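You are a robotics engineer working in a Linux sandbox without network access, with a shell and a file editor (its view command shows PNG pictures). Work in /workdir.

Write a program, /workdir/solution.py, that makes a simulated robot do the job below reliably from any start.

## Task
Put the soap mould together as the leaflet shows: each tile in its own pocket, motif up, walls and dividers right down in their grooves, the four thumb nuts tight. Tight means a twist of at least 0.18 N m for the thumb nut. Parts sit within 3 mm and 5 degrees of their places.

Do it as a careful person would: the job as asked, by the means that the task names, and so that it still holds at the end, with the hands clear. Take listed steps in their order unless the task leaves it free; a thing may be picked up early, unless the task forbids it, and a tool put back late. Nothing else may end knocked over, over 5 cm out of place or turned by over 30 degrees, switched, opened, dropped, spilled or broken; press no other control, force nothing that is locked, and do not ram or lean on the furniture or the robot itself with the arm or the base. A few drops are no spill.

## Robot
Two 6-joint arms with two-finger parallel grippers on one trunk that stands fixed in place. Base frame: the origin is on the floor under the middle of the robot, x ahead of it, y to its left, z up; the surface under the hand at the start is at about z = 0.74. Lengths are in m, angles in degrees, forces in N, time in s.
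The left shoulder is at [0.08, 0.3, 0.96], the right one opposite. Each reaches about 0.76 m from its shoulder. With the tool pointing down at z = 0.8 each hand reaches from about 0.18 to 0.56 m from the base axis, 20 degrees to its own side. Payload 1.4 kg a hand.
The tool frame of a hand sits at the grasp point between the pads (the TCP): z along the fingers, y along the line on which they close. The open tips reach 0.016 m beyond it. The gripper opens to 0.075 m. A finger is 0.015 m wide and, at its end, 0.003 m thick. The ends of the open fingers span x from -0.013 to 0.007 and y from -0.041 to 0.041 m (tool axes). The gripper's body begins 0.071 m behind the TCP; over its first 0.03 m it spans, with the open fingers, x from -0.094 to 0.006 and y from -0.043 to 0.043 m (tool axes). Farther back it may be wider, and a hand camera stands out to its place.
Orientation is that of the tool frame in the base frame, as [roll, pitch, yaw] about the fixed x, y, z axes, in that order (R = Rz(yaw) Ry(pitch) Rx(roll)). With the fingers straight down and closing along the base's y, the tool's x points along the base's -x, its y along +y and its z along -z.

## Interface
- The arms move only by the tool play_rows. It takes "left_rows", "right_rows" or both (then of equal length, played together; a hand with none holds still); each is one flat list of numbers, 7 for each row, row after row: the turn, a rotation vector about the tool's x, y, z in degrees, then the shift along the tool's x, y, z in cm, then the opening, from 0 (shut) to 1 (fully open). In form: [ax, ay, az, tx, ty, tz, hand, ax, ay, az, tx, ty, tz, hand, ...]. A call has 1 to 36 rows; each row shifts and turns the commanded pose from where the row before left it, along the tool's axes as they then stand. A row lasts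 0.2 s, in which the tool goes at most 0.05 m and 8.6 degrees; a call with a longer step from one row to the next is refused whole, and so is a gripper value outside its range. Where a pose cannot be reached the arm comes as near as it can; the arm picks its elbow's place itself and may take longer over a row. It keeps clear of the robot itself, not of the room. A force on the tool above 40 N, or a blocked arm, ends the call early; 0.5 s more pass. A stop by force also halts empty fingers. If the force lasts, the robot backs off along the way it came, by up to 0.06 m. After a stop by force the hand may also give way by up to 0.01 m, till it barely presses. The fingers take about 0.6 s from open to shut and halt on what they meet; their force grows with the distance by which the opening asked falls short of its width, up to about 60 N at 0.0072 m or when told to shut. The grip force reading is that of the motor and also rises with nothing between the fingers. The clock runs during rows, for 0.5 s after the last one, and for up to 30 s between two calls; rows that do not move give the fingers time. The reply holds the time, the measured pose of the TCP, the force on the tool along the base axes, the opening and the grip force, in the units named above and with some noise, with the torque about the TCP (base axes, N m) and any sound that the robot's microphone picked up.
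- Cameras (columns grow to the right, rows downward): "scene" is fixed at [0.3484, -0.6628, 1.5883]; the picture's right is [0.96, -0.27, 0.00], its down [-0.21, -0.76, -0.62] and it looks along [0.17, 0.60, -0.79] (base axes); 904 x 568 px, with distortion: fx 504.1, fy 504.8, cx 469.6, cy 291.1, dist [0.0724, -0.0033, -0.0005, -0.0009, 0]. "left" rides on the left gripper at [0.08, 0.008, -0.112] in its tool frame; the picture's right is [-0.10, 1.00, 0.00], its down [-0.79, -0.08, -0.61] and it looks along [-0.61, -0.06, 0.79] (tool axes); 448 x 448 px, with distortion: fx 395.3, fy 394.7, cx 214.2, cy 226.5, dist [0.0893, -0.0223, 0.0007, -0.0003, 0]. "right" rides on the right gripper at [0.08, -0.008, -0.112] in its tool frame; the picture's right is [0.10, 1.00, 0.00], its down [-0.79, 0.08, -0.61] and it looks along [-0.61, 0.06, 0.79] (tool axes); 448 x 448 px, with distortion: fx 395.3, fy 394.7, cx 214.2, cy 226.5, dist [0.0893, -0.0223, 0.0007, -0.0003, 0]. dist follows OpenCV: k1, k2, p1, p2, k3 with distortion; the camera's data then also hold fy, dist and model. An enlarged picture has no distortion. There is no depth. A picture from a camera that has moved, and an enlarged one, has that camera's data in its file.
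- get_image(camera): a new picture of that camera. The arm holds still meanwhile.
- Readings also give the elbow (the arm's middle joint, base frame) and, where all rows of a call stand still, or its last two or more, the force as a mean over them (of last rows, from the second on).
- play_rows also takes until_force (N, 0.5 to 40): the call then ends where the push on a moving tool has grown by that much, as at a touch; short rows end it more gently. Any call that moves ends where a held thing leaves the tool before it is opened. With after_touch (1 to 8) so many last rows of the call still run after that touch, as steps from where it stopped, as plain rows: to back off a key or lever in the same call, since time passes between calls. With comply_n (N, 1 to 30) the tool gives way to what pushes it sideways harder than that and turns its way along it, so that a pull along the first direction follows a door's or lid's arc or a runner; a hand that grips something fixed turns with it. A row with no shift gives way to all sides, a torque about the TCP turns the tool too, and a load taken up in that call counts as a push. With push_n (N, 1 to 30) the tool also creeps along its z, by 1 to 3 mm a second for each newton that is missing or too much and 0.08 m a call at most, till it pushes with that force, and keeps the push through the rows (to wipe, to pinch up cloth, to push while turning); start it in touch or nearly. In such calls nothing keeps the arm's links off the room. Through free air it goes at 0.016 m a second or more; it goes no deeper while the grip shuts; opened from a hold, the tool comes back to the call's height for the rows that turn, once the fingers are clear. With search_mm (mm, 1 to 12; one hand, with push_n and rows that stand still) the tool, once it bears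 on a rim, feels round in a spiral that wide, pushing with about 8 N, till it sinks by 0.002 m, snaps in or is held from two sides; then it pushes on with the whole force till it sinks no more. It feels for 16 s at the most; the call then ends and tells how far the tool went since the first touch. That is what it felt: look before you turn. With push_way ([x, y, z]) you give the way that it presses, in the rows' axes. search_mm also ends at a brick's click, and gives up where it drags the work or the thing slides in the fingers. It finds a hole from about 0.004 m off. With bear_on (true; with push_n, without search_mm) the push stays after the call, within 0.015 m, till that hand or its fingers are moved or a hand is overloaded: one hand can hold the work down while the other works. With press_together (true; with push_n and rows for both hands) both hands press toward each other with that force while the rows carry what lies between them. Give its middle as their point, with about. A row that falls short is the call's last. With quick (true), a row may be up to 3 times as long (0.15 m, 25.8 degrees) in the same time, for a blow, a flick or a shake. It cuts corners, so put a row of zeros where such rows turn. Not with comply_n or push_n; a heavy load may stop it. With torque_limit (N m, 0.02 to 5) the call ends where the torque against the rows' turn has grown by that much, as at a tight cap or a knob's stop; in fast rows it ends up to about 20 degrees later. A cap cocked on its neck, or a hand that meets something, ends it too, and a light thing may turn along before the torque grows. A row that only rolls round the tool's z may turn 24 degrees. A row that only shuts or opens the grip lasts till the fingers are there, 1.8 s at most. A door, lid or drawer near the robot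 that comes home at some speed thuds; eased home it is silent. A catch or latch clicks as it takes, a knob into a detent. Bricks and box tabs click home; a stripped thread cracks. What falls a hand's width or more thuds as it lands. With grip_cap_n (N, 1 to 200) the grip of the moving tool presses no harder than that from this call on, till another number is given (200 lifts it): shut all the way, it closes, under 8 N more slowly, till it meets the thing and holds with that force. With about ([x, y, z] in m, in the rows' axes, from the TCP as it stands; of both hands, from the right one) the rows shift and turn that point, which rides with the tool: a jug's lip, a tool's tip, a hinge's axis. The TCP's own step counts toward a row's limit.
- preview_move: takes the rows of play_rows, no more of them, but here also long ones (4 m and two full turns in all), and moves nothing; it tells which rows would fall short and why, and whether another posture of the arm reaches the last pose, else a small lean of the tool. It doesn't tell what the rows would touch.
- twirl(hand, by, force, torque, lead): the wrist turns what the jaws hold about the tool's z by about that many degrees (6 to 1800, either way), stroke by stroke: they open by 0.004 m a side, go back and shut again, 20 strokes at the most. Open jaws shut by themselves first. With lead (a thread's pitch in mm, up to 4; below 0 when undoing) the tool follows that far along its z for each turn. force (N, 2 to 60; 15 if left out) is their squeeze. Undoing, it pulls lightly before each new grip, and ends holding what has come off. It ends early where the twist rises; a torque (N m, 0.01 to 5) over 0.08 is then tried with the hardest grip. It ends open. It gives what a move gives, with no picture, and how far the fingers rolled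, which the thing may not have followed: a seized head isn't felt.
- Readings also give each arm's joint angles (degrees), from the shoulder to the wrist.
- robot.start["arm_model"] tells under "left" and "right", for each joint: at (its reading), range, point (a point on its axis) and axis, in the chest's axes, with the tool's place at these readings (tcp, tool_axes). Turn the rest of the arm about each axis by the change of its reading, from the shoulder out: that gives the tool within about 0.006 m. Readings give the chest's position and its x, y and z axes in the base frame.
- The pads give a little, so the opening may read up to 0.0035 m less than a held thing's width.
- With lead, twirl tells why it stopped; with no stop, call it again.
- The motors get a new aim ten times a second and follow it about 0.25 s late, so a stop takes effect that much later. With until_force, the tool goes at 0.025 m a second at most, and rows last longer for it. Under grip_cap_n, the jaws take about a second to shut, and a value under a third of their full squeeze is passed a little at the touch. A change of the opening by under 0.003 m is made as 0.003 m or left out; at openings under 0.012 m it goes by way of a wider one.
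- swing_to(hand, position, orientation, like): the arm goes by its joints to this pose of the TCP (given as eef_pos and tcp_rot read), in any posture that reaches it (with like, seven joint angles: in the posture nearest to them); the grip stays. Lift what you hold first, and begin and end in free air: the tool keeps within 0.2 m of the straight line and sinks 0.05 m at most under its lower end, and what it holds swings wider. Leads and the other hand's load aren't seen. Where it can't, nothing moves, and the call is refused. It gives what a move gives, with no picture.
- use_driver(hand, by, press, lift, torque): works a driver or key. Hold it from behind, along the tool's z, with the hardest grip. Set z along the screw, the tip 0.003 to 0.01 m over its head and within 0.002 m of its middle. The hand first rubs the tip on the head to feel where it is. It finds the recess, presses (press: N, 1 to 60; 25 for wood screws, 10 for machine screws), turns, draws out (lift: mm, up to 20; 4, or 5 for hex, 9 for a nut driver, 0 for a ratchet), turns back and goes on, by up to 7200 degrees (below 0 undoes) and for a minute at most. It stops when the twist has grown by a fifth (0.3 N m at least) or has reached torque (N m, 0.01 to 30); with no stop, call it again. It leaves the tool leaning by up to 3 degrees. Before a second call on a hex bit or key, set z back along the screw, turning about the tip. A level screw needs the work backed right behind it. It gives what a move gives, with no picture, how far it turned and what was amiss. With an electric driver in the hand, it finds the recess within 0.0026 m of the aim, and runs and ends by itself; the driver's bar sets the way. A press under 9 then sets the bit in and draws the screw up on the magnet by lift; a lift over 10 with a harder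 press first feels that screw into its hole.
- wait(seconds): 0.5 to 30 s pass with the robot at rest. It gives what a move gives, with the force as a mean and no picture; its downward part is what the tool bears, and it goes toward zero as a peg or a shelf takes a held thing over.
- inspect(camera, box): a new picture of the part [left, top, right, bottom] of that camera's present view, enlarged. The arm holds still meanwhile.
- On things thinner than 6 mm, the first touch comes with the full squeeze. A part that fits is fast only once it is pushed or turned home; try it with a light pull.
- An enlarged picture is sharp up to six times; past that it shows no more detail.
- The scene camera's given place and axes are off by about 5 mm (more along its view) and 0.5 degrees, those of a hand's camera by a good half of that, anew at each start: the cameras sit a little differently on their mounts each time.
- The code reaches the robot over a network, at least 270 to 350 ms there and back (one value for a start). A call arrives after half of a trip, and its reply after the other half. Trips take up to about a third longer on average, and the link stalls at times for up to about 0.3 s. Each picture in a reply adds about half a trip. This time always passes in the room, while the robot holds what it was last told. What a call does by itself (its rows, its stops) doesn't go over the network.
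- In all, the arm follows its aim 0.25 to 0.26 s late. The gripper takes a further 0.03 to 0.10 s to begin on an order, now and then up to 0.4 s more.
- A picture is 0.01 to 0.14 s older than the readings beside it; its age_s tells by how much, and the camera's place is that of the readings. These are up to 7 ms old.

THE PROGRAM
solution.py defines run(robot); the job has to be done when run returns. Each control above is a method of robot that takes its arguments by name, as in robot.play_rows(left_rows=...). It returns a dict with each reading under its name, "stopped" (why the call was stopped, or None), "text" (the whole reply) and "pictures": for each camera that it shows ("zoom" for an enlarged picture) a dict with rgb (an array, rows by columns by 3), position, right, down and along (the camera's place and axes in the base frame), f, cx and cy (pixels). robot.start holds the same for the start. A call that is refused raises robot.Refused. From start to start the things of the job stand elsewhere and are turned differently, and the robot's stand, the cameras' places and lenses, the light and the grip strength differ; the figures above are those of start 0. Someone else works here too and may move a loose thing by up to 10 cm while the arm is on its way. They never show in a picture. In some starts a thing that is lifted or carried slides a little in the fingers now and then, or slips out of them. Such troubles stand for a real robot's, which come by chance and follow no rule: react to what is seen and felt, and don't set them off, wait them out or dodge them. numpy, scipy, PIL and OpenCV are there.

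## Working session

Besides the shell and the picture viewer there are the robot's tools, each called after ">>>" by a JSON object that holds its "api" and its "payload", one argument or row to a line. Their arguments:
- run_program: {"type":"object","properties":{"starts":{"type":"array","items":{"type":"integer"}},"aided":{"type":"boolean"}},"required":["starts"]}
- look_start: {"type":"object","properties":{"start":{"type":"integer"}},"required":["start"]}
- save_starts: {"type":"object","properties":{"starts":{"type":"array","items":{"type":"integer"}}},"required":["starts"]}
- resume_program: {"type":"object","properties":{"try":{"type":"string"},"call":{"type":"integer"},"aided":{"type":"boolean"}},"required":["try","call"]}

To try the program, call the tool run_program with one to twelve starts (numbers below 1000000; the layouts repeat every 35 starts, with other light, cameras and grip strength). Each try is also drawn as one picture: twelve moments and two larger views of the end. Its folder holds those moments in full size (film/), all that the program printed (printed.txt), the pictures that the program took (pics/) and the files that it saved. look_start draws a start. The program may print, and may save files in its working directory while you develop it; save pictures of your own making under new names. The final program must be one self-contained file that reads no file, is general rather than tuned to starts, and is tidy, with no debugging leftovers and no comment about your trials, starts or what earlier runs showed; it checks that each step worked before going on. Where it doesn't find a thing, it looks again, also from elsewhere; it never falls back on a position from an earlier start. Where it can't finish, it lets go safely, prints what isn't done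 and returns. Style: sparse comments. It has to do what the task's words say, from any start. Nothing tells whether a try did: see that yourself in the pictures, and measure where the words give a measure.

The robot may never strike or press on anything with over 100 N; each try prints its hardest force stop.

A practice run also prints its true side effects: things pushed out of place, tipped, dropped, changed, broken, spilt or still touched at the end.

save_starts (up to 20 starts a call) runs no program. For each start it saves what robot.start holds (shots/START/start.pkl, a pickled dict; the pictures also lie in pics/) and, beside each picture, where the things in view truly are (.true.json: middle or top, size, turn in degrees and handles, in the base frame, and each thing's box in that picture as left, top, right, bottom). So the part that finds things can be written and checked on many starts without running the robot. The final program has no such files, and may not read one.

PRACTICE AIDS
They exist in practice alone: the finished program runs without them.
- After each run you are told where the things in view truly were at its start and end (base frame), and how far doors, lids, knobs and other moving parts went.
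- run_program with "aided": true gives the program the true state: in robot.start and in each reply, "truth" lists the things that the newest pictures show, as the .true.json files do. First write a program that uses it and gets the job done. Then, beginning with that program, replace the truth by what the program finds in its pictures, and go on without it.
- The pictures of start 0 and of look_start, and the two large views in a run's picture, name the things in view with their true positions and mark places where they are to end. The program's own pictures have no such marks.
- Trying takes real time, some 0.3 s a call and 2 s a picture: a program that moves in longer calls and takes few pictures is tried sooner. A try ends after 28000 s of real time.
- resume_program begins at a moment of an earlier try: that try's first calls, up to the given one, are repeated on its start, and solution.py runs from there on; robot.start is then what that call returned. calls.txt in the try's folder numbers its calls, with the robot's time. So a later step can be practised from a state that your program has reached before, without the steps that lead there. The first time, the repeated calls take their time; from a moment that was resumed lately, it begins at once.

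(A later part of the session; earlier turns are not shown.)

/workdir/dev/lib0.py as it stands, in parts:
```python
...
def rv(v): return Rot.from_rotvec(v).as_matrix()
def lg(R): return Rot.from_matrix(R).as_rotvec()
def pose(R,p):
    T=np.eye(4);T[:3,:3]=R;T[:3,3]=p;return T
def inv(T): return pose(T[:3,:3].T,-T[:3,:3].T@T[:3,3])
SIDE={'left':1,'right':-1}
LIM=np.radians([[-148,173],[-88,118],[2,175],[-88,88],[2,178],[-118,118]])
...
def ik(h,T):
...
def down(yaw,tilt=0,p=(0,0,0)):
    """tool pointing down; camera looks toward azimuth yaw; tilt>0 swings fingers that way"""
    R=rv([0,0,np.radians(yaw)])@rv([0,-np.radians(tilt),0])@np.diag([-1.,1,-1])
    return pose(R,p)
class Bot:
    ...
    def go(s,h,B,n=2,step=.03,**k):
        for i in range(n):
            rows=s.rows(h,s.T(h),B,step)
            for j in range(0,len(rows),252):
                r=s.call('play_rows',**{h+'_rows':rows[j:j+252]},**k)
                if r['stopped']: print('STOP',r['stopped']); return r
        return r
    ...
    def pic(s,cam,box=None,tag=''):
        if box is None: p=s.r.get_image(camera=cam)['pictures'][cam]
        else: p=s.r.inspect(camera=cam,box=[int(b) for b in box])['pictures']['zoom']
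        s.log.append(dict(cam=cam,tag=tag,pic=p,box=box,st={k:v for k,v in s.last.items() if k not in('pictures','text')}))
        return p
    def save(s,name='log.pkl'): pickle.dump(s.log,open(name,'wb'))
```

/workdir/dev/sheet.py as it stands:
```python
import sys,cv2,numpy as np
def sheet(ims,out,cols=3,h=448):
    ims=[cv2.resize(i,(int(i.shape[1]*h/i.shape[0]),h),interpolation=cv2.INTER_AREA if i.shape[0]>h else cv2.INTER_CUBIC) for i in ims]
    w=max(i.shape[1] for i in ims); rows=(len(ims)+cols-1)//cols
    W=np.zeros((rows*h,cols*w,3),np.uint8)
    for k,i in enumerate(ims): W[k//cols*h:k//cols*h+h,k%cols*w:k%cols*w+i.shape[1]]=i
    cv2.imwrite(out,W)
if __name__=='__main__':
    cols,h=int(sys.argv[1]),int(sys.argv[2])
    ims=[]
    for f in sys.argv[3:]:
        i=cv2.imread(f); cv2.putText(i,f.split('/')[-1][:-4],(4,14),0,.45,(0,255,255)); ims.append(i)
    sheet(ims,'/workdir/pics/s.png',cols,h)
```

View /workdir/pics/s.png

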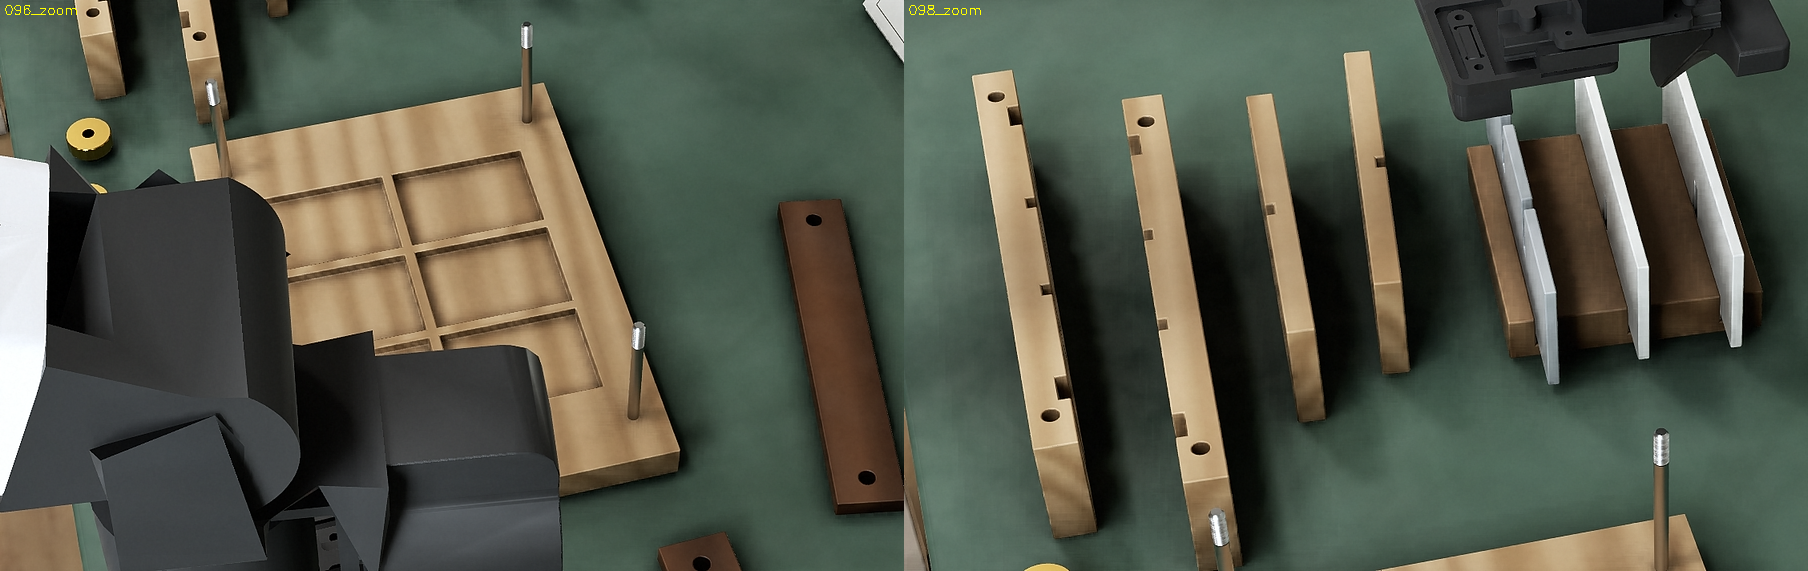

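```bash
cd /workdir; cat > dev/geofit.py <<'EOF'
import sys; sys.path.insert(0,'/workdir/dev')
from lib0 import *
import cv2
from scipy.optimize import least_squares
from scipy.ndimage import map_coordinates
def camT(p): return pose(np.array([p['right'],p['down'],p['along']]).T,p['position'])
def proj(p,X):
    x=X[:,0]/X[:,2];y=X[:,1]/X[:,2]
    if p.get('dist') is not None:
        k1,k2,p1,p2,k3=p['dist'];r=x*x+y*y;g=1+k1*r+k2*r*r
        x,y=x*g+2*p1*x*y+p2*(r+2*x*x),y*g+p1*(r+2*y*y)+2*p2*x*y
    return np.c_[p['f']*x+p['cx'],p.get('fy',p['f'])*y+p['cy']]
def ap(T,X): return X@T[:3,:3].T+T[:3,3]
def seg(a,b,n):
    a,b=np.array(a,float),np.array(b,float);t=((np.arange(n)+.5)/n*.8+.1)[:,None]
    return np.c_[a+(b-a)*t,np.tile((b-a)/np.linalg.norm(b-a),(n,1))]
def poly(pts,z,n=8):
    return np.vstack([seg((*pts[i],z),(*pts[(i+1)%len(pts)],z),n if np.isscalar(n) else n[i]) for i in range(len(pts))])
def rect(cx,cy,w,h,z,n=8): return poly([(cx-w/2,cy-h/2),(cx+w/2,cy-h/2),(cx+w/2,cy+h/2),(cx-w/2,cy+h/2)],z,n)
def circ(cx,cy,r,z,n=16):
    a=np.arange(n)*2*np.pi/n; return np.c_[cx+r*np.cos(a),cy+r*np.sin(a),np.full(n,z),-np.sin(a),np.cos(a),np.zeros(n)]
def sil(cx,cy,r,z0,z1,eye,n=8):
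    d=np.array([cx,cy])-eye[:2];d/=np.linalg.norm(d);m=np.array([-d[1],d[0]])*r
    return np.vstack([seg((cx+s*m[0],cy+s*m[1],z0),(cx+s*m[0],cy+s*m[1],z1),n) for s in(1,-1)])
def search(p,T,E,r,thr=4):
    im=p.setdefault('f32',cv2.GaussianBlur(p['rgb'].astype(np.float32),(0,0),.7))
    u=proj(p,ap(T,E[:,:3]));t=proj(p,ap(T,E[:,:3]+E[:,3:]*1e-4))-u;t/=np.linalg.norm(t,axis=1)[:,None]+1e-12
    n=np.c_[-t[:,1],t[:,0]];s=np.arange(-r-1,r+1.01,.5)
    prof=0
    for k in(-1,0,1):
        g=(u[:,None]+n[:,None]*s[None,:,None]+t[:,None]*k).astype(np.float32)
        prof=prof+cv2.remap(im,g[...,0],g[...,1],cv2.INTER_LINEAR,borderMode=cv2.BORDER_REPLICATE)/3
    G=np.linalg.norm(prof[:,2:]-prof[:,:-2],axis=2);s=s[1:-1]
    i=G[:,1:-1].argmax(1)+1;k=np.arange(len(u));a,b,c=G[k,i-1],G[k,i],G[k,i+1]
    d=s[i]+.5*np.clip(.5*(a-c)/np.minimum(a-2*b+c,-1e-6),-1,1)
    H,W=im.shape[:2]
    dark=(prof.max(2)<70)&(np.ptp(prof,axis=2)<9)
    ok=(b>thr)&(b>=a)&(b>=c)&(u.min(1)>3)&(u[:,0]<W-4)&(u[:,1]<H-4)&(dark.mean(1)<.2)
    return u+n*d[:,None],n,ok
def twist(x): return pose(rv(x[3:]),x[:3])
def fit(pics,Ts,model,g,free,radii,sg=.003):
    Ts=list(Ts)
    for r in radii:
        ms=[search(p,T,model(g,inv(T)[:3,3]),r*p.get('sc',1)) for p,T in zip(pics,Ts)]
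        def res(x):
            gg=dict(g); 
            for k,v in zip(free,x): gg[k]=g[k]+v
            out=[x[:len(free)]/sg]
            for j,(p,T,(u,n,ok)) in enumerate(zip(pics,Ts,ms)):
                T2=T@twist(x[len(free)+6*j:][:6]); E=model(gg,inv(T)[:3,3])
                out.append((((proj(p,ap(T2,E[:,:3]))-u)*n).sum(1))[ok])
            return np.concatenate(out)
        o=least_squares(res,np.zeros(len(free)+6*len(pics)),loss='cauchy',f_scale=max(.4,r/6),x_scale=1e-3,max_nfev=15)
        for k,v in zip(free,o.x): g[k]+=v
        Ts=[T@twist(o.x[len(free)+6*j:][:6]) for j,T in enumerate(Ts)]
    print('med res',np.median(abs(o.fun)),len(o.fun),{k:round(float(v)*1000,2) for k,v in g.items()})
    return Ts
def draw(p,T,E,k=2):
    im=cv2.resize(p['rgb'][...,::-1].copy(),None,fx=k,fy=k,interpolation=cv2.INTER_CUBIC)
    for u in proj(p,ap(T,E[:,:3])):
        if abs(u).max()<5000: cv2.circle(im,tuple(np.round((u+.5)*k-.5).astype(int).tolist()),1,(255,0,255),-1)
    return im
def flat(x,y,z,yaw): return pose(rv([0,0,np.radians(yaw)]),[x,y,z])
EOF
cat > dev/g1.py <<'EOF'
from geofit import *
from sheet import sheet
L=pickle.load(open('/workdir/runs/005_start0/log.pkl','rb'))
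def base(g,eye):
    E=[rect(0,0,.26,.2,g['h'],20)]
    for i in(-1,0,1):
        for j in(-.5,.5): E.append(rect(i*g['px'],j*g['py'],g['pw'],g['ph'],g['h']))
    for i in(-1,1):
        for j in(-1,1): E.append(sil(i*g['sx'],j*g['sy'],g['sr'],g['h'],.08,eye))
    E.append(rect(0,-g['ry'],g['rw'],g['rh'],g['h'],6))
    return np.vstack(E)
g=dict(h=.018,px=.0565,py=.0765,pw=.051,ph=.071,sx=.11,sy=.083,sr=.003,ry=.096,rw=.08,rh=.006)
P=[l['pic'] for l in L if 'base' in l['tag']]
B=flat(.473,.01,.74,-91)
Ts=[inv(camT(p))@B for p in P]
sheet([draw(p,T,base(g,inv(T)[:3,3]),1) for p,T in zip(P,Ts)][::2],'/workdir/pics/s.png',3,448)
EOF
cd dev; python3 g1.py
```

```text
(no output)
```

View /workdir/pics/s.png

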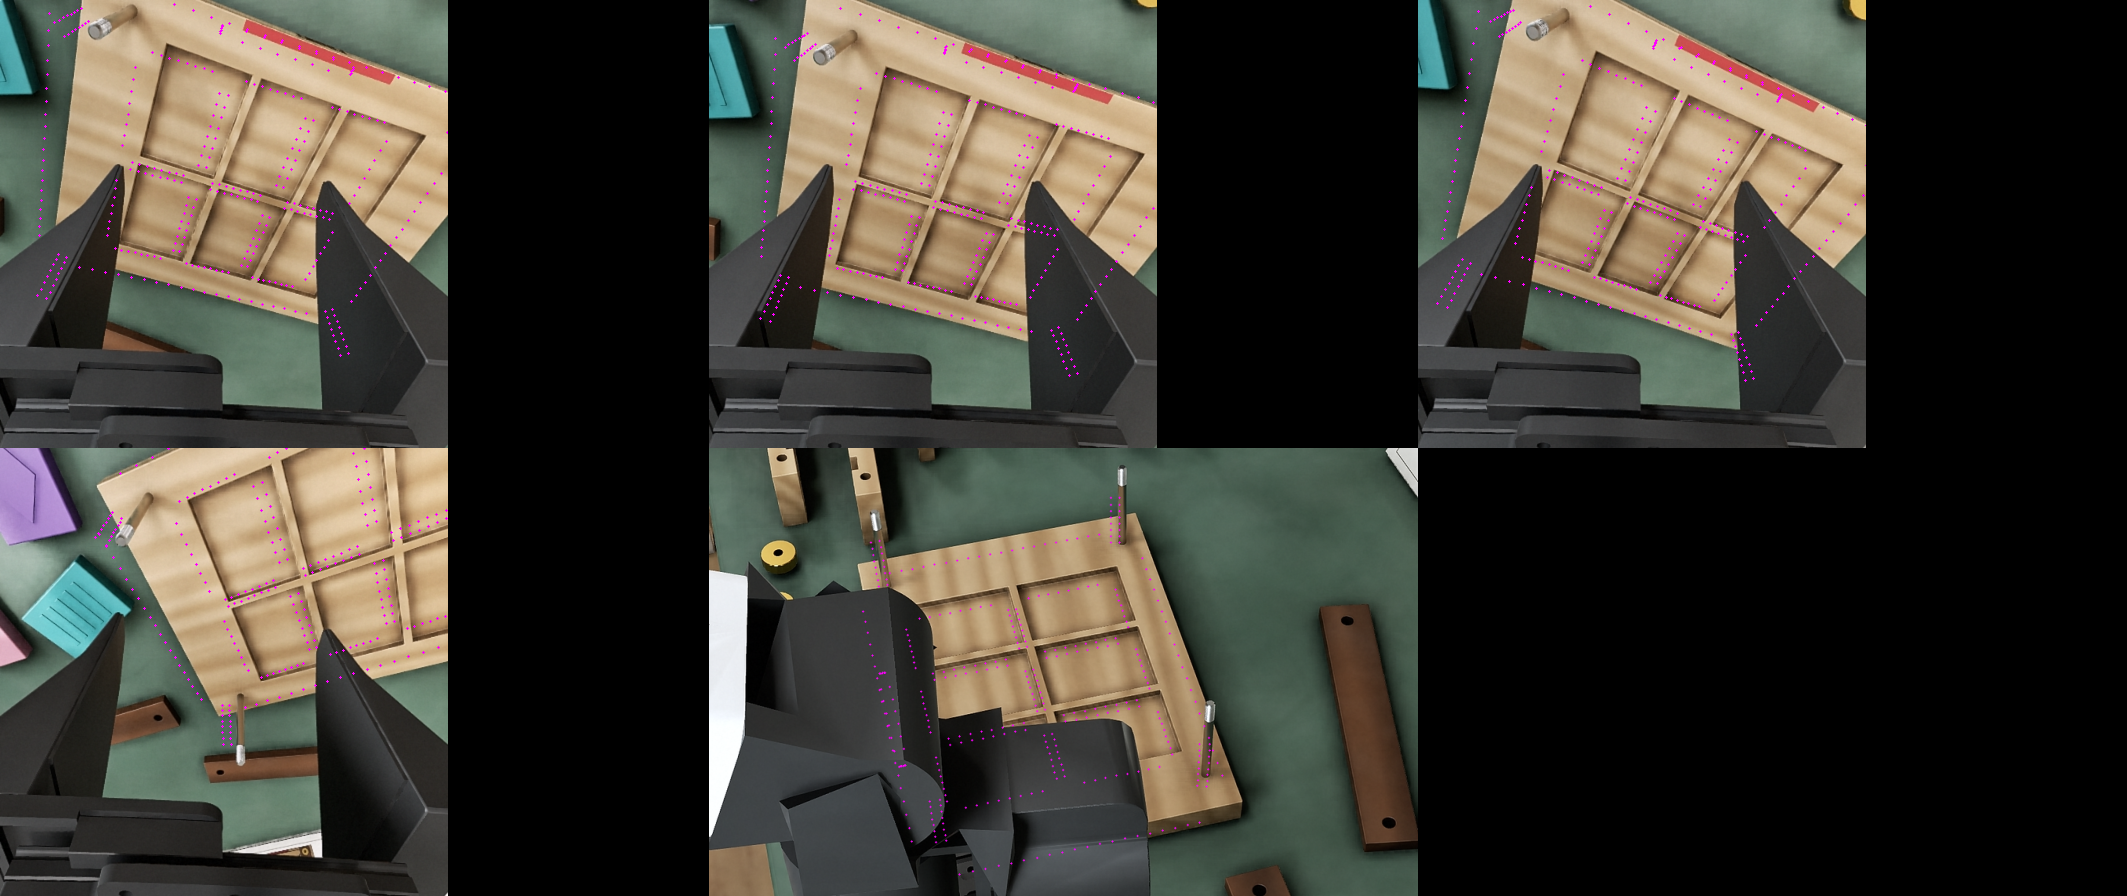

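```bash
cd /workdir/dev; cat >> geofit.py <<'EOF'
def coarse(p,T,E,R=45,rolls=(-4,-2,0,2,4),blur=1.5):
    im=cv2.GaussianBlur(p['rgb'].astype(np.float32),(0,0),blur)
    gx=cv2.Sobel(im,cv2.CV_32F,1,0)/8;gy=cv2.Sobel(im,cv2.CV_32F,0,1)/8
    maps=[np.pad(np.minimum(np.linalg.norm(gx*np.cos(a)+gy*np.sin(a),axis=2),10)-np.minimum(np.linalg.norm(gy*np.cos(a)-gx*np.sin(a),axis=2),10)*.7,2*R+2) for a in np.arange(12)*np.pi/12]
    best=(-1e9,)
    for ro in rolls:
      for dz in (-.006,0,.006):
        T1=pose(rv([0,0,np.radians(ro)]),[0,0,dz])@T
        u=proj(p,ap(T1,E[:,:3]));t=proj(p,ap(T1,E[:,:3]+E[:,3:]*1e-4))-u
        k=np.round((np.arctan2(t[:,1],t[:,0])+np.pi/2)/(np.pi/12)).astype(int)%12
        S=np.zeros((2*R+1,2*R+1));H,W=im.shape[:2]
        for (x,y),kk in zip(np.round(u).astype(int),k):
            if -R<x<W+R and -R<y<H+R: S+=maps[kk][y+R+2:y+3*R+3,x+R+2:x+3*R+3]
        j,i=np.unravel_index(S.argmax(),S.shape)
        if S.max()>best[0]: best=(S.max(),T1,i-R,j-R)
    _,T1,dx,dy=best
    return pose(rv([-dy/p['f'],dx/p['f'],0]),[0,0,0])@T1
EOF
cat >> g1.py <<'EOF'
for p in P: p['sc']=max(1,p['f']/500) if p['f']<1000 else 1.5
Ts=[coarse(p,T,base(g,inv(T)[:3,3]),int(45*p['sc'])) for p,T in zip(P,Ts)]
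Ts=fit(P,Ts,base,g,['px','py','pw','ph','sx','sy','sr','ry','rw','rh'],[6,5,4,3,2,2])
for p,T in zip(P,Ts):
    D=inv(camT(p))@B@inv(T); C=B@inv(T); print((C[:3,3]-p['position'])*1000,np.degrees(lg(C[:3,:3]@camT(p)[:3,:3].T)))
sheet([draw(p,T,base(g,inv(T)[:3,3]),1) for p,T in zip(P,Ts)][2:],'/workdir/pics/s.png',3,448)
EOF
python3 g1.py
```

```text
med res 0.12299573125806991 1611 {'h': 18.0, 'px': 56.96, 'py': 76.86, 'pw': 51.65, 'ph': 71.55, 'sx': 108.21, 'sy': 83.77, 'sr': 2.74, 'ry': 96.94, 'rw': 80.37, 'rh': 6.73}
[ 6.4354 -9.6957 -2.4287] [-2.9542  0.0799  2.0037]
[ 6.2427 -4.5096 -2.7522] [-2.9584  0.0331  1.9606]
[ 5.3501 -2.5015 -1.5555] [-2.9351  0.2104  2.3865]
[ 4.6015 -2.8742 -2.6499] [-2.8613 -0.0051  2.389 ]
[ 7.1365 -9.1044 -1.1594] [-2.7952  0.0166  2.0421]
[ 6.9331 -4.1552 -1.4619] [-2.7557 -0.0355  2.0137]
[-0.9243 -1.4339 -3.9719] [-3.1213  0.55    2.2766]
[-0.3846  1.9252 -5.2227] [-3.9253  0.6196  2.2709]
[12.5826  6.6316 -5.7464] [-0.5315  0.6792  0.4795]
```

View /workdir/pics/s.png

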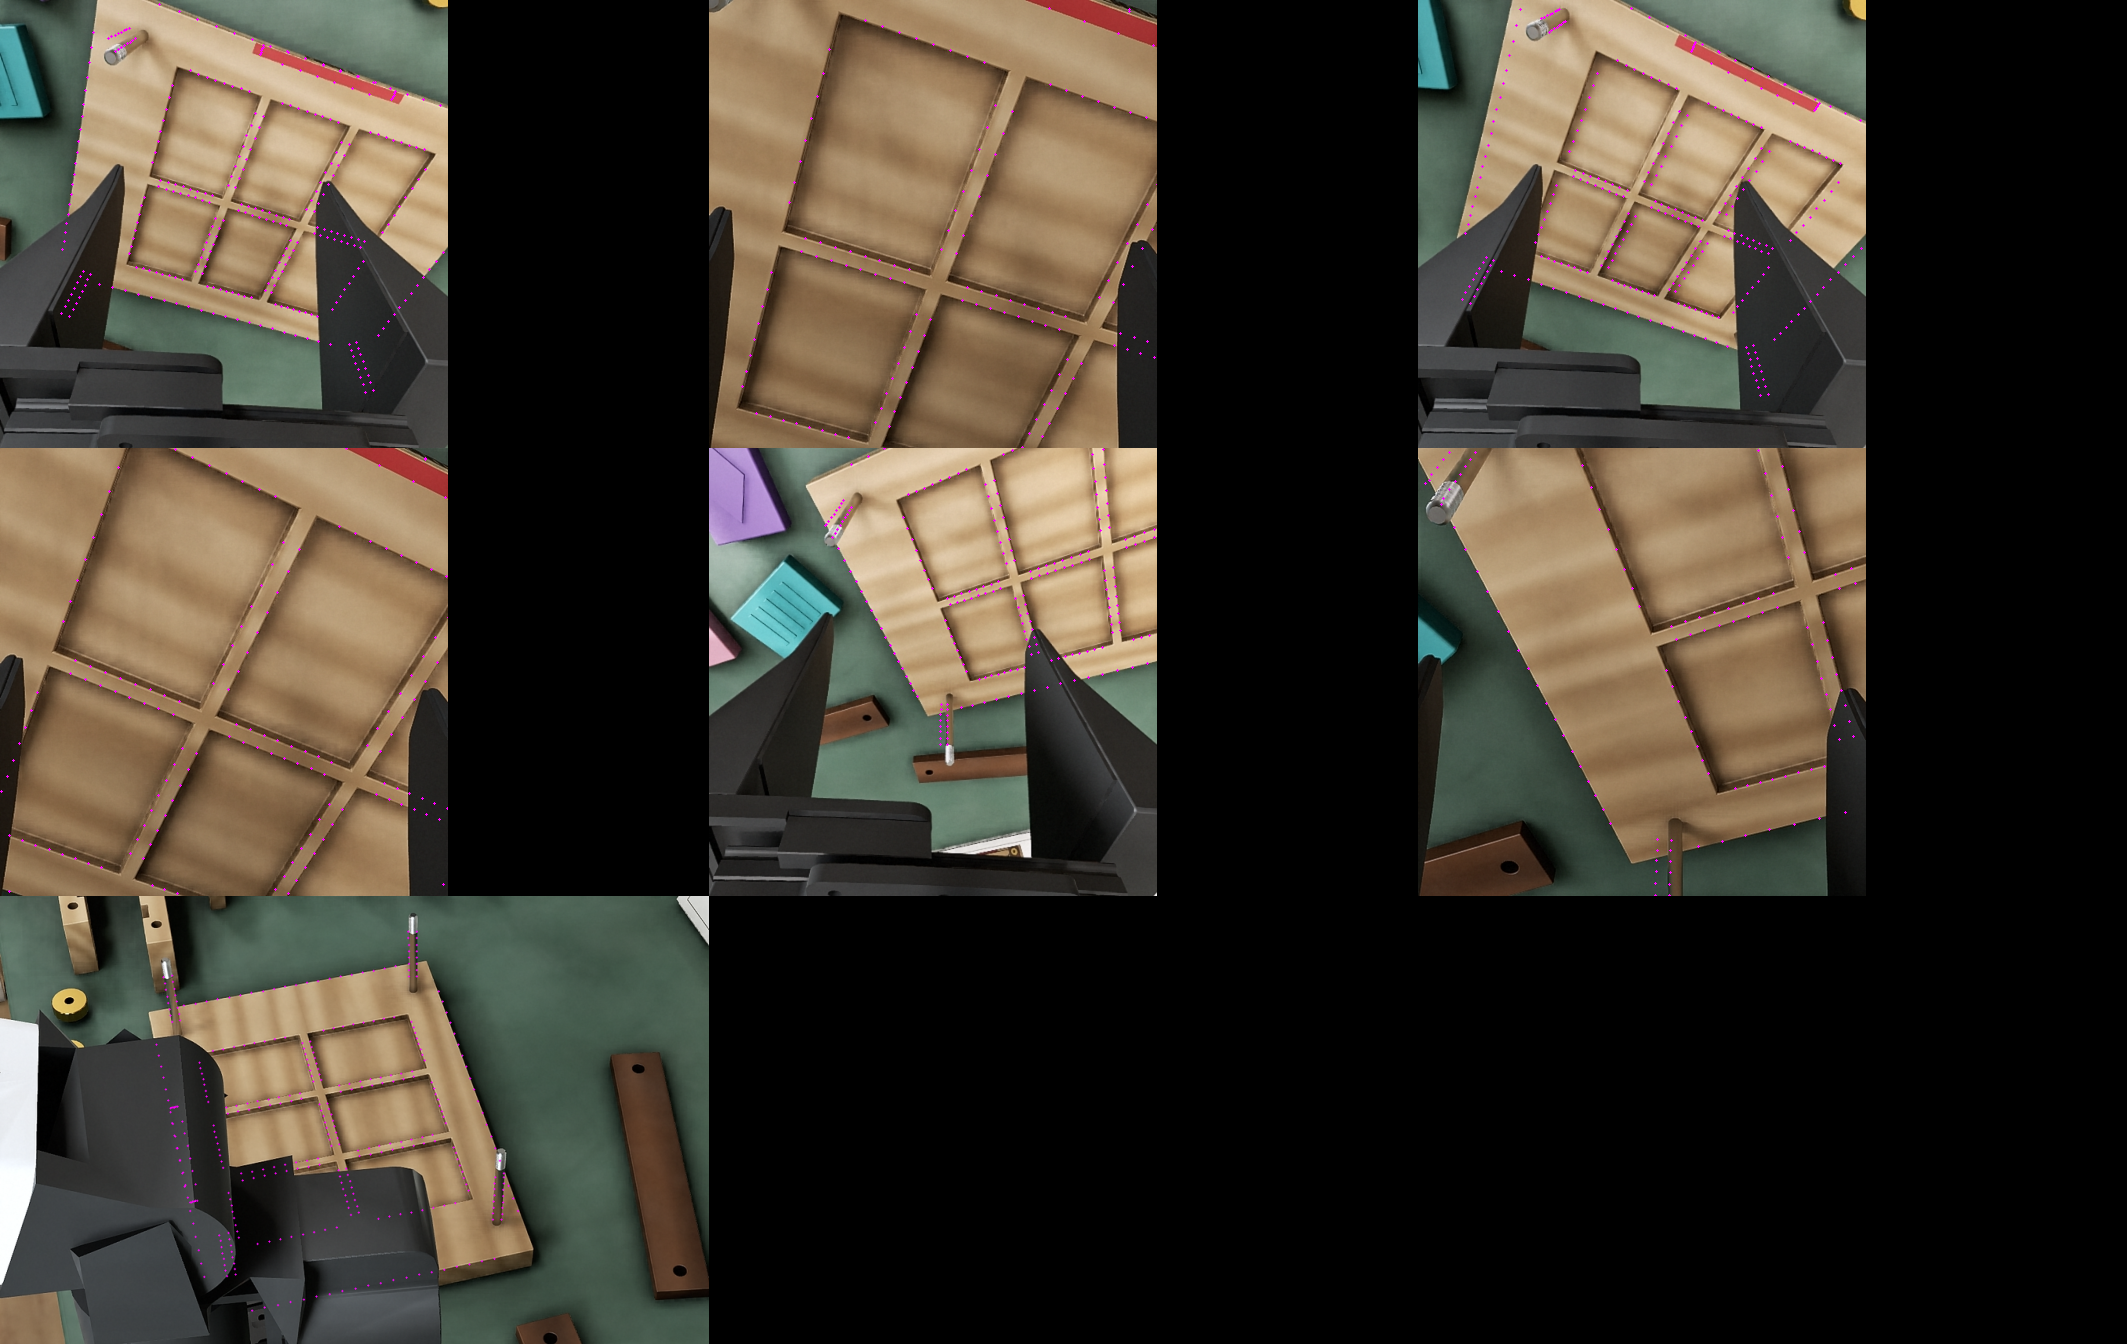

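```bash
cd /workdir
cat > dev/e2.py <<'EOF'
def run(robot):
    b=Bot(robot)
    def look(h,target,yaw,tilt,dist,tag,zooms=(1,2.2)):
        B=down(yaw,tilt); s=SIDE[h]
        cam=np.array([.08,.008*s,-.112]); al=np.array([-.61,-.06*s,.79])+np.array([.79,.08*s,.61])*.22
        al/=np.linalg.norm(al)
        B[:3,3]=np.array(target)-B[:3,:3]@(cam+al*dist)
        q=ik(h,B)
        if q is None or (q<LIM[:,0]).any() or (q>LIM[:,1]).any() or B[2,3]<.852: print('skip',tag,B[:3,3],q); return
        b.go(h,B,2)
        for z in zooms:
            w=448/z; cy=max(w/2,138); b.pic(h,[214-w/2 if z>1 else 0,cy-w/2,214+w/2 if z>1 else 448,cy+w/2],tag)
    b.go('left',down(0,0,(.3,.4,1.0)),1)
    h='right'
    for yaw,tilt,d in [(0,0,.32),(30,-10,.32),(80,0,.3),(-30,0,.3),(30,15,.32)]:
        look(h,(.473,.01,.76),yaw,tilt,d,'base')
    for yaw,tilt in [(30,-15),(90,0),(-30,5),(30,25)]:
        look(h,(.388,-.093,.82),yaw,tilt,.2,'stud',(1,5))
        look(h,(.33,-.05,.75),yaw,tilt,.26,'nut',(1,5))
    look(h,(.564,-.263,.75),0,0,.27,'bar'); look(h,(.564,-.343,.75),0,0,.26,'bar',(1,5)); look(h,(.564,-.183,.75),0,0,.26,'bar',(1,5))
    b.go(h,down(0,0,(.25,-.4,1.0)),1)
    h='left'
    for y in (.25,.32,.4):
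        look(h,(.37,y,.79),0,-15,.22,'lw',(1,2))
    look(h,(.37,.32,.79),0,-15,.3,'lw',(1,))
    look(h,(.47,.335,.79),0,-10,.22,'ew',(1,2,5))
    look(h,(.553,.325,.79),0,0,.22,'ld',(1,2))
    look(h,(.553,.325,.78),0,25,.22,'ld',(1,2))
    look(h,(.59,.325,.79),-70,5,.24,'ld',(1,2))
    b.go(h,down(0,0,(.2,.55,1.0)),1)
    for box in ([380,205,520,345],[340,135,490,235],[380,205,450,275],[450,275,520,345],[345,145,400,235],[430,135,490,205],[350,220,400,330]): b.pic('scene',box,'scene')
    b.save()
EOF
cat dev/lib0.py dev/e2.py > solution.py
```

```text
(no output)
```

>>> {"api": "run_program", "payload": {
  "starts": [0]
}}

```text
start 0: the program ran to its end; ended at 56 s after 54 calls; force stops 0; side effects: none; picture: runs/006_start0/film.png
truly, at the start (base frame, m): mould base middle [0.473, 0.01, 0.786], turned -91.0 degrees; pink motif tile middle [0.427, -0.271, 0.747], turned -91.0 degrees; yellow motif tile middle [0.348, -0.412, 0.747], turned 116.0 degrees; teal motif tile middle [0.441, -0.185, 0.747], turned 20.0 degrees; purple motif tile middle [0.351, -0.167, 0.747], turned -99.0 degrees; orange motif tile middle [0.467, -0.384, 0.747], turned -172.0 degrees; blue motif tile middle [0.33, -0.288, 0.747], turned -3.0 degrees; long wall middle [0.342, 0.332, 0.765], turned -92.0 degrees; end wall middle [0.45, 0.329, 0.765], turned 86.0 degrees; cross divider middle [0.592, 0.322, 0.771], turned -95.0 degrees; clamp bar middle [0.564, -0.263, 0.745], turned -89.0 degrees; long wall middle [0.399, 0.298, 0.765], turned 87.0 degrees; end wall middle [0.494, 0.348, 0.765], turned -97.0 degrees; cross divider middle [0.632, 0.319, 0.771], turned -95.0 degrees; clamp bar middle [0.672, -0.072, 0.745], turned 79.0 degrees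; long divider middle [0.553, 0.325, 0.771], turned -95.0 degrees
truly, at the end (base frame, m): mould base middle [0.473, 0.01, 0.786], turned -91.0 degrees; pink motif tile middle [0.427, -0.271, 0.747], turned -91.0 degrees; yellow motif tile middle [0.348, -0.412, 0.747], turned 116.0 degrees; teal motif tile middle [0.441, -0.185, 0.747], turned 20.0 degrees; purple motif tile middle [0.351, -0.167, 0.747], turned -99.0 degrees; orange motif tile middle [0.467, -0.384, 0.747], turned -172.0 degrees; blue motif tile middle [0.33, -0.288, 0.747], turned -3.0 degrees; long wall middle [0.342, 0.332, 0.765], turned -92.0 degrees; end wall middle [0.45, 0.329, 0.765], turned 86.0 degrees; cross divider middle [0.592, 0.322, 0.771], turned -95.0 degrees; clamp bar middle [0.564, -0.263, 0.745], turned -89.0 degrees; long wall middle [0.399, 0.298, 0.765], turned 87.0 degrees; end wall middle [0.494, 0.348, 0.765], turned -97.0 degrees; cross divider middle [0.632, 0.319, 0.771], turned -95.0 degrees; clamp bar middle [0.672, -0.072, 0.745], turned 79.0 degrees; long divider middle [0.553, 0.325, 0.771], turned -95.0 degrees
skip base [0.4165 0.0047 0.9371] None
skip base [ 0.4541 -0.007   0.9443] None
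skip base [ 0.469  -0.038   0.9191] None
skip base [0.4293 0.0301 0.9191] None
skip stud [ 0.3991 -0.0869  0.8877] [0.5544 1.0923 0.6119 1.6991 1.5628 0.0298]
skip nut [ 0.2622 -0.0924  0.8484] [ 0.8304 -0.0003  2.3935  0.3301  1.6988  0.2796]
skip bar [ 0.5289 -0.2662  0.882 ] None
skip bar [ 0.5331 -0.3458  0.8729] None
skip bar [ 0.5331 -0.1858  0.8729] None
skip lw [0.3649 0.3244 0.9561] [-0.0625  0.5509  1.2925  1.5596  1.587  -0.0604]
skip ew [0.4715 0.3361 0.8779] [-0.0745  1.0261  0.7449  1.5447  1.5837 -0.0734]
skip ld [0.5392 0.3261 0.8768] None
skip ld [0.5811 0.3552 0.8925] None
```

```bash
cd /workdir/dev; cat > show.py <<'EOF'
import sys,pickle,cv2
from sheet import sheet
L=pickle.load(open(sys.argv[1],'rb')); cols,h=int(sys.argv[2]),int(sys.argv[3])
idx=eval(sys.argv[4]) if len(sys.argv)>4 else range(len(L))
ims=[]
for i in idx:
    im=L[i]['pic']['rgb'][...,::-1].copy(); cv2.putText(im,f"{i} {L[i]['tag']}",(4,20),0,.7,(0,255,255),2); ims.append(im)
sheet(ims,'/workdir/pics/s.png',cols,h)
print([(i,l['tag']) for i,l in enumerate(L)] if len(L)<60 else len(L))
EOF
python3 show.py ../runs/006_start0/log.pkl 6 280 'range(28)'
```

```text
[(0, 'base'), (1, 'base'), (2, 'nut'), (3, 'nut'), (4, 'stud'), (5, 'stud'), (6, 'nut'), (7, 'nut'), (8, 'stud'), (9, 'stud'), (10, 'nut'), (11, 'nut'), (12, 'stud'), (13, 'stud'), (14, 'lw'), (15, 'lw'), (16, 'lw'), (17, 'lw'), (18, 'lw'), (19, 'lw'), (20, 'ld'), (21, 'ld'), (22, 'scene'), (23, 'scene'), (24, 'scene'), (25, 'scene'), (26, 'scene'), (27, 'scene'), (28, 'scene')]
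```

View /workdir/pics/s.png

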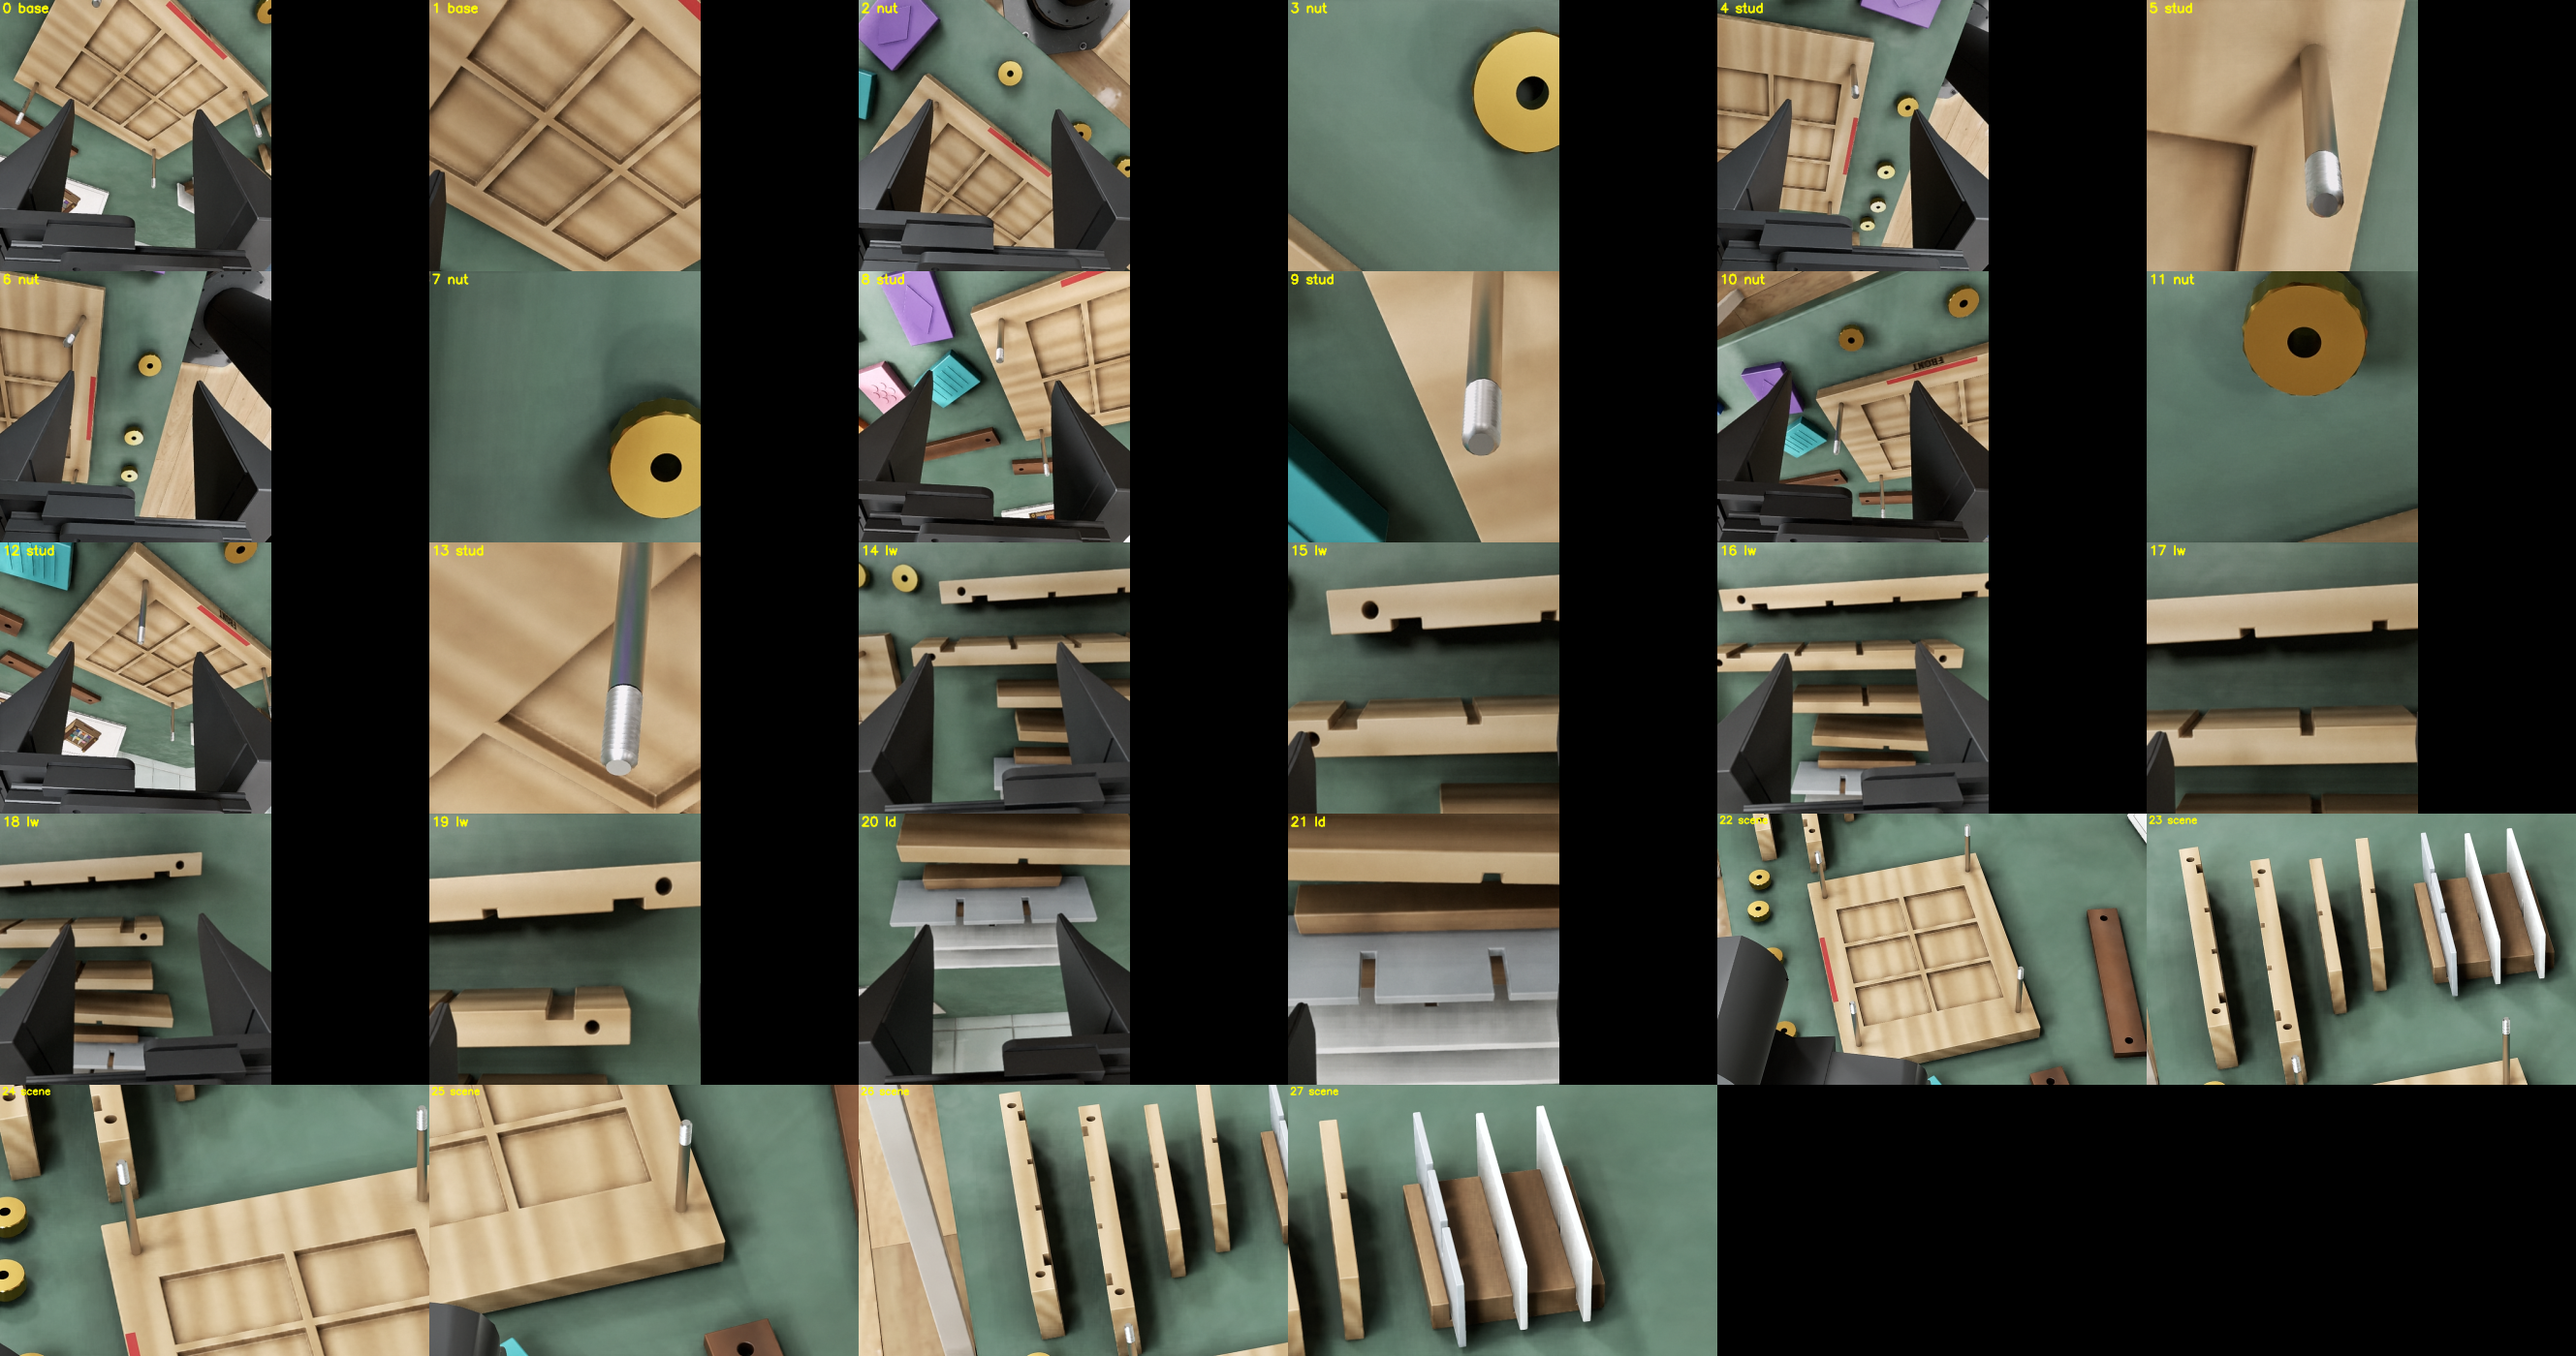

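```bash
cd /workdir/dev; cat > g2.py <<'EOF'
from geofit import *
from sheet import sheet
L=pickle.load(open('/workdir/runs/006_start0/log.pkl','rb'))
def base(g,eye):
    E=[rect(0,0,.26,.2,g['h'],24)]
    for i in(-1,0,1):
        for j in(-.5,.5): E.append(rect(i*g['px'],j*g['py'],g['pw'],g['ph'],g['h']))
    for i in(-1,1):
        for j in(-1,1):
            E.append(sil(i*g['sx'],j*g['sy'],g['sr'],g['h'],.09,eye,14))
    E.append(rect(0,-g['ry'],g['rw'],g['rh'],g['h'],6))
    return np.vstack(E)
g=dict(h=.018,px=.057,py=.077,pw=.052,ph=.072,sx=.106,sy=.0835,sr=.003,ry=.096,rw=.09,rh=.007)
P=[L[i]['pic'] for i in (0,2,4,6,8,10,12,22)]
B=flat(.473,.01,.74,-91)
for p in P: p['sc']=1
def corr(p):
    C=camT(p)
    if p['rgb'].shape[1]<500: C[:3,:3]=rv(np.radians([-3,0,2.1]))@C[:3,:3]
    return C
Ts=[inv(corr(p))@B for p in P]
Ts=[coarse(p,T,base(g,inv(T)[:3,3]),25,(-2,0,2)) for p,T in zip(P,Ts)]
Ts=fit(P,Ts,base,g,[],[6,4,3])
Ts=fit(P,Ts,base,g,['px','py','pw','ph','sx','sy','sr','ry','rw','rh'],[5,4,3,2,2])
for p,T in zip(P,Ts):
    C=B@inv(T); print((C[:3,3]-p['position'])*1000,np.degrees(lg(C[:3,:3]@camT(p)[:3,:3].T)))
pickle.dump([B@inv(T) for T in Ts],open('cams.pkl','wb'))
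sheet([draw(p,T,base(g,inv(T)[:3,3]),1) for p,T in zip(P,Ts)][:7:2],'/workdir/pics/s.png',4,448)
# rectified top faces from the scene zoom
C=B@inv(Ts[-1])
def rectify(p,C,F,w,h,k):
    xs,ys=np.meshgrid(np.arange(-w/2,w/2,1/k),np.arange(h/2,-h/2,-1/k))
    u=proj(p,ap(inv(C)@F,np.c_[xs.ravel(),ys.ravel(),0*xs.ravel()])).astype(np.float32).reshape(*xs.shape,2)
    return cv2.remap(p['rgb'][...,::-1].copy(),u[...,0],u[...,1],cv2.INTER_CUBIC)
def lw(g,eye):
    y=.009;pts=[(-.122,-y),(.122,-y),(.122,y)]
    for c,w,d in((g['ex'],g['ew'],g['ed']),(g['cx'],g['cw'],g['cd']),(-g['cx'],g['cw'],g['cd']),(-g['ex'],g['ew'],g['ed'])):
        pts+=[(c+w/2,y),(c+w/2,y-d),(c-w/2,y-d),(c-w/2,y)]
    pts+=[(-.122,y)]
    return np.vstack([poly(pts,.05,[30,6,6]+[3,3,3,8]*4+[6]),circ(g['hx'],g['hy'],g['hr'],.05),circ(-g['hx'],g['hy'],g['hr'],.05)])
g=dict(ex=.089,ew=.013,ed=.005,cx=.0285,cw=.006,cd=.005,hx=.106,hy=0,hr=.0035)
P=[L[i]['pic'] for i in (14,16,18,14,16,18,23,23)]
Ws=[flat(.342,.332,.74,-92)]*3+[flat(.399,.298,.74,87)]*3+[flat(.342,.332,.74,-92),flat(.399,.298,.74,87)]
Ts=[inv(camT(p) if p['rgb'].shape[1]<500 else C)@W for p,W in zip(P,Ws)]
Ts=[coarse(p,T,lw(g,0),28 if p['rgb'].shape[1]<500 else 8,(-3,-1.5,0,1.5,3) if p['rgb'].shape[1]<500 else (0,)) for p,T in zip(P,Ts)]
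Ts=fit(P,Ts,lw,g,[],[4,3])
Ts=fit(P,Ts,lw,g,list(g),[3,3,2,2])
a=cv2.imread('/workdir/pics/s.png')
sheet([draw(p,T,lw(g,0),1)[:224] for p,T in zip(P,Ts)][:4],'/workdir/pics/s.png',4,224)
cv2.imwrite('/workdir/pics/s.png',np.vstack([a,cv2.imread('/workdir/pics/s.png')]))
EOF
python3 g2.py
```

```text
med res 0.32295299965953794 1999 {'h': 18.0, 'px': 57.0, 'py': 77.0, 'pw': 52.0, 'ph': 72.0, 'sx': 106.0, 'sy': 83.5, 'sr': 3.0, 'ry': 96.0, 'rw': 90.0, 'rh': 7.0}
med res 0.16422770547590265 2018 {'h': 18.0, 'px': 57.05, 'py': 76.98, 'pw': 51.69, 'ph': 71.68, 'sx': 104.0, 'sy': 83.41, 'sr': 2.8, 'ry': 96.89, 'rw': 90.12, 'rh': 6.37}
[ 5.5787 -3.5596  1.9989] [-3.6897  0.0894  1.6905]
[ 9.5877 -3.327   0.108 ] [-2.5618 -0.3223  2.551 ]
[10.3086  6.033   5.5425] [-3.6015 -0.0622  2.2351]
[10.446   3.5601  4.368 ] [-3.3889 -0.8263  2.1226]
[-1.6334 -4.1558 -3.1875] [-2.8008  0.595   2.2286]
[ 0.2094 -6.4428 -6.0003] [-3.0657 -0.4235  2.0149]
[2.7439 5.1838 0.5936] [-4.4657 -0.1597  0.5181]
[ -4.7294   6.8571 -11.8059] [-0.3447 -0.1057 -0.0564]
med res 0.15366206491287449 758 {'ex': 89.0, 'ew': 13.0, 'ed': 5.0, 'cx': 28.5, 'cw': 6.0, 'cd': 5.0, 'hx': 106.0, 'hy': 0.0, 'hr': 3.5}
med res 0.09734166241943853 883 {'ex': 88.96, 'ew': 13.14, 'ed': 4.92, 'cx': 28.47, 'cw': 6.27, 'cd': 3.98, 'hx': 104.04, 'hy': 0.0, 'hr': 3.42}
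```

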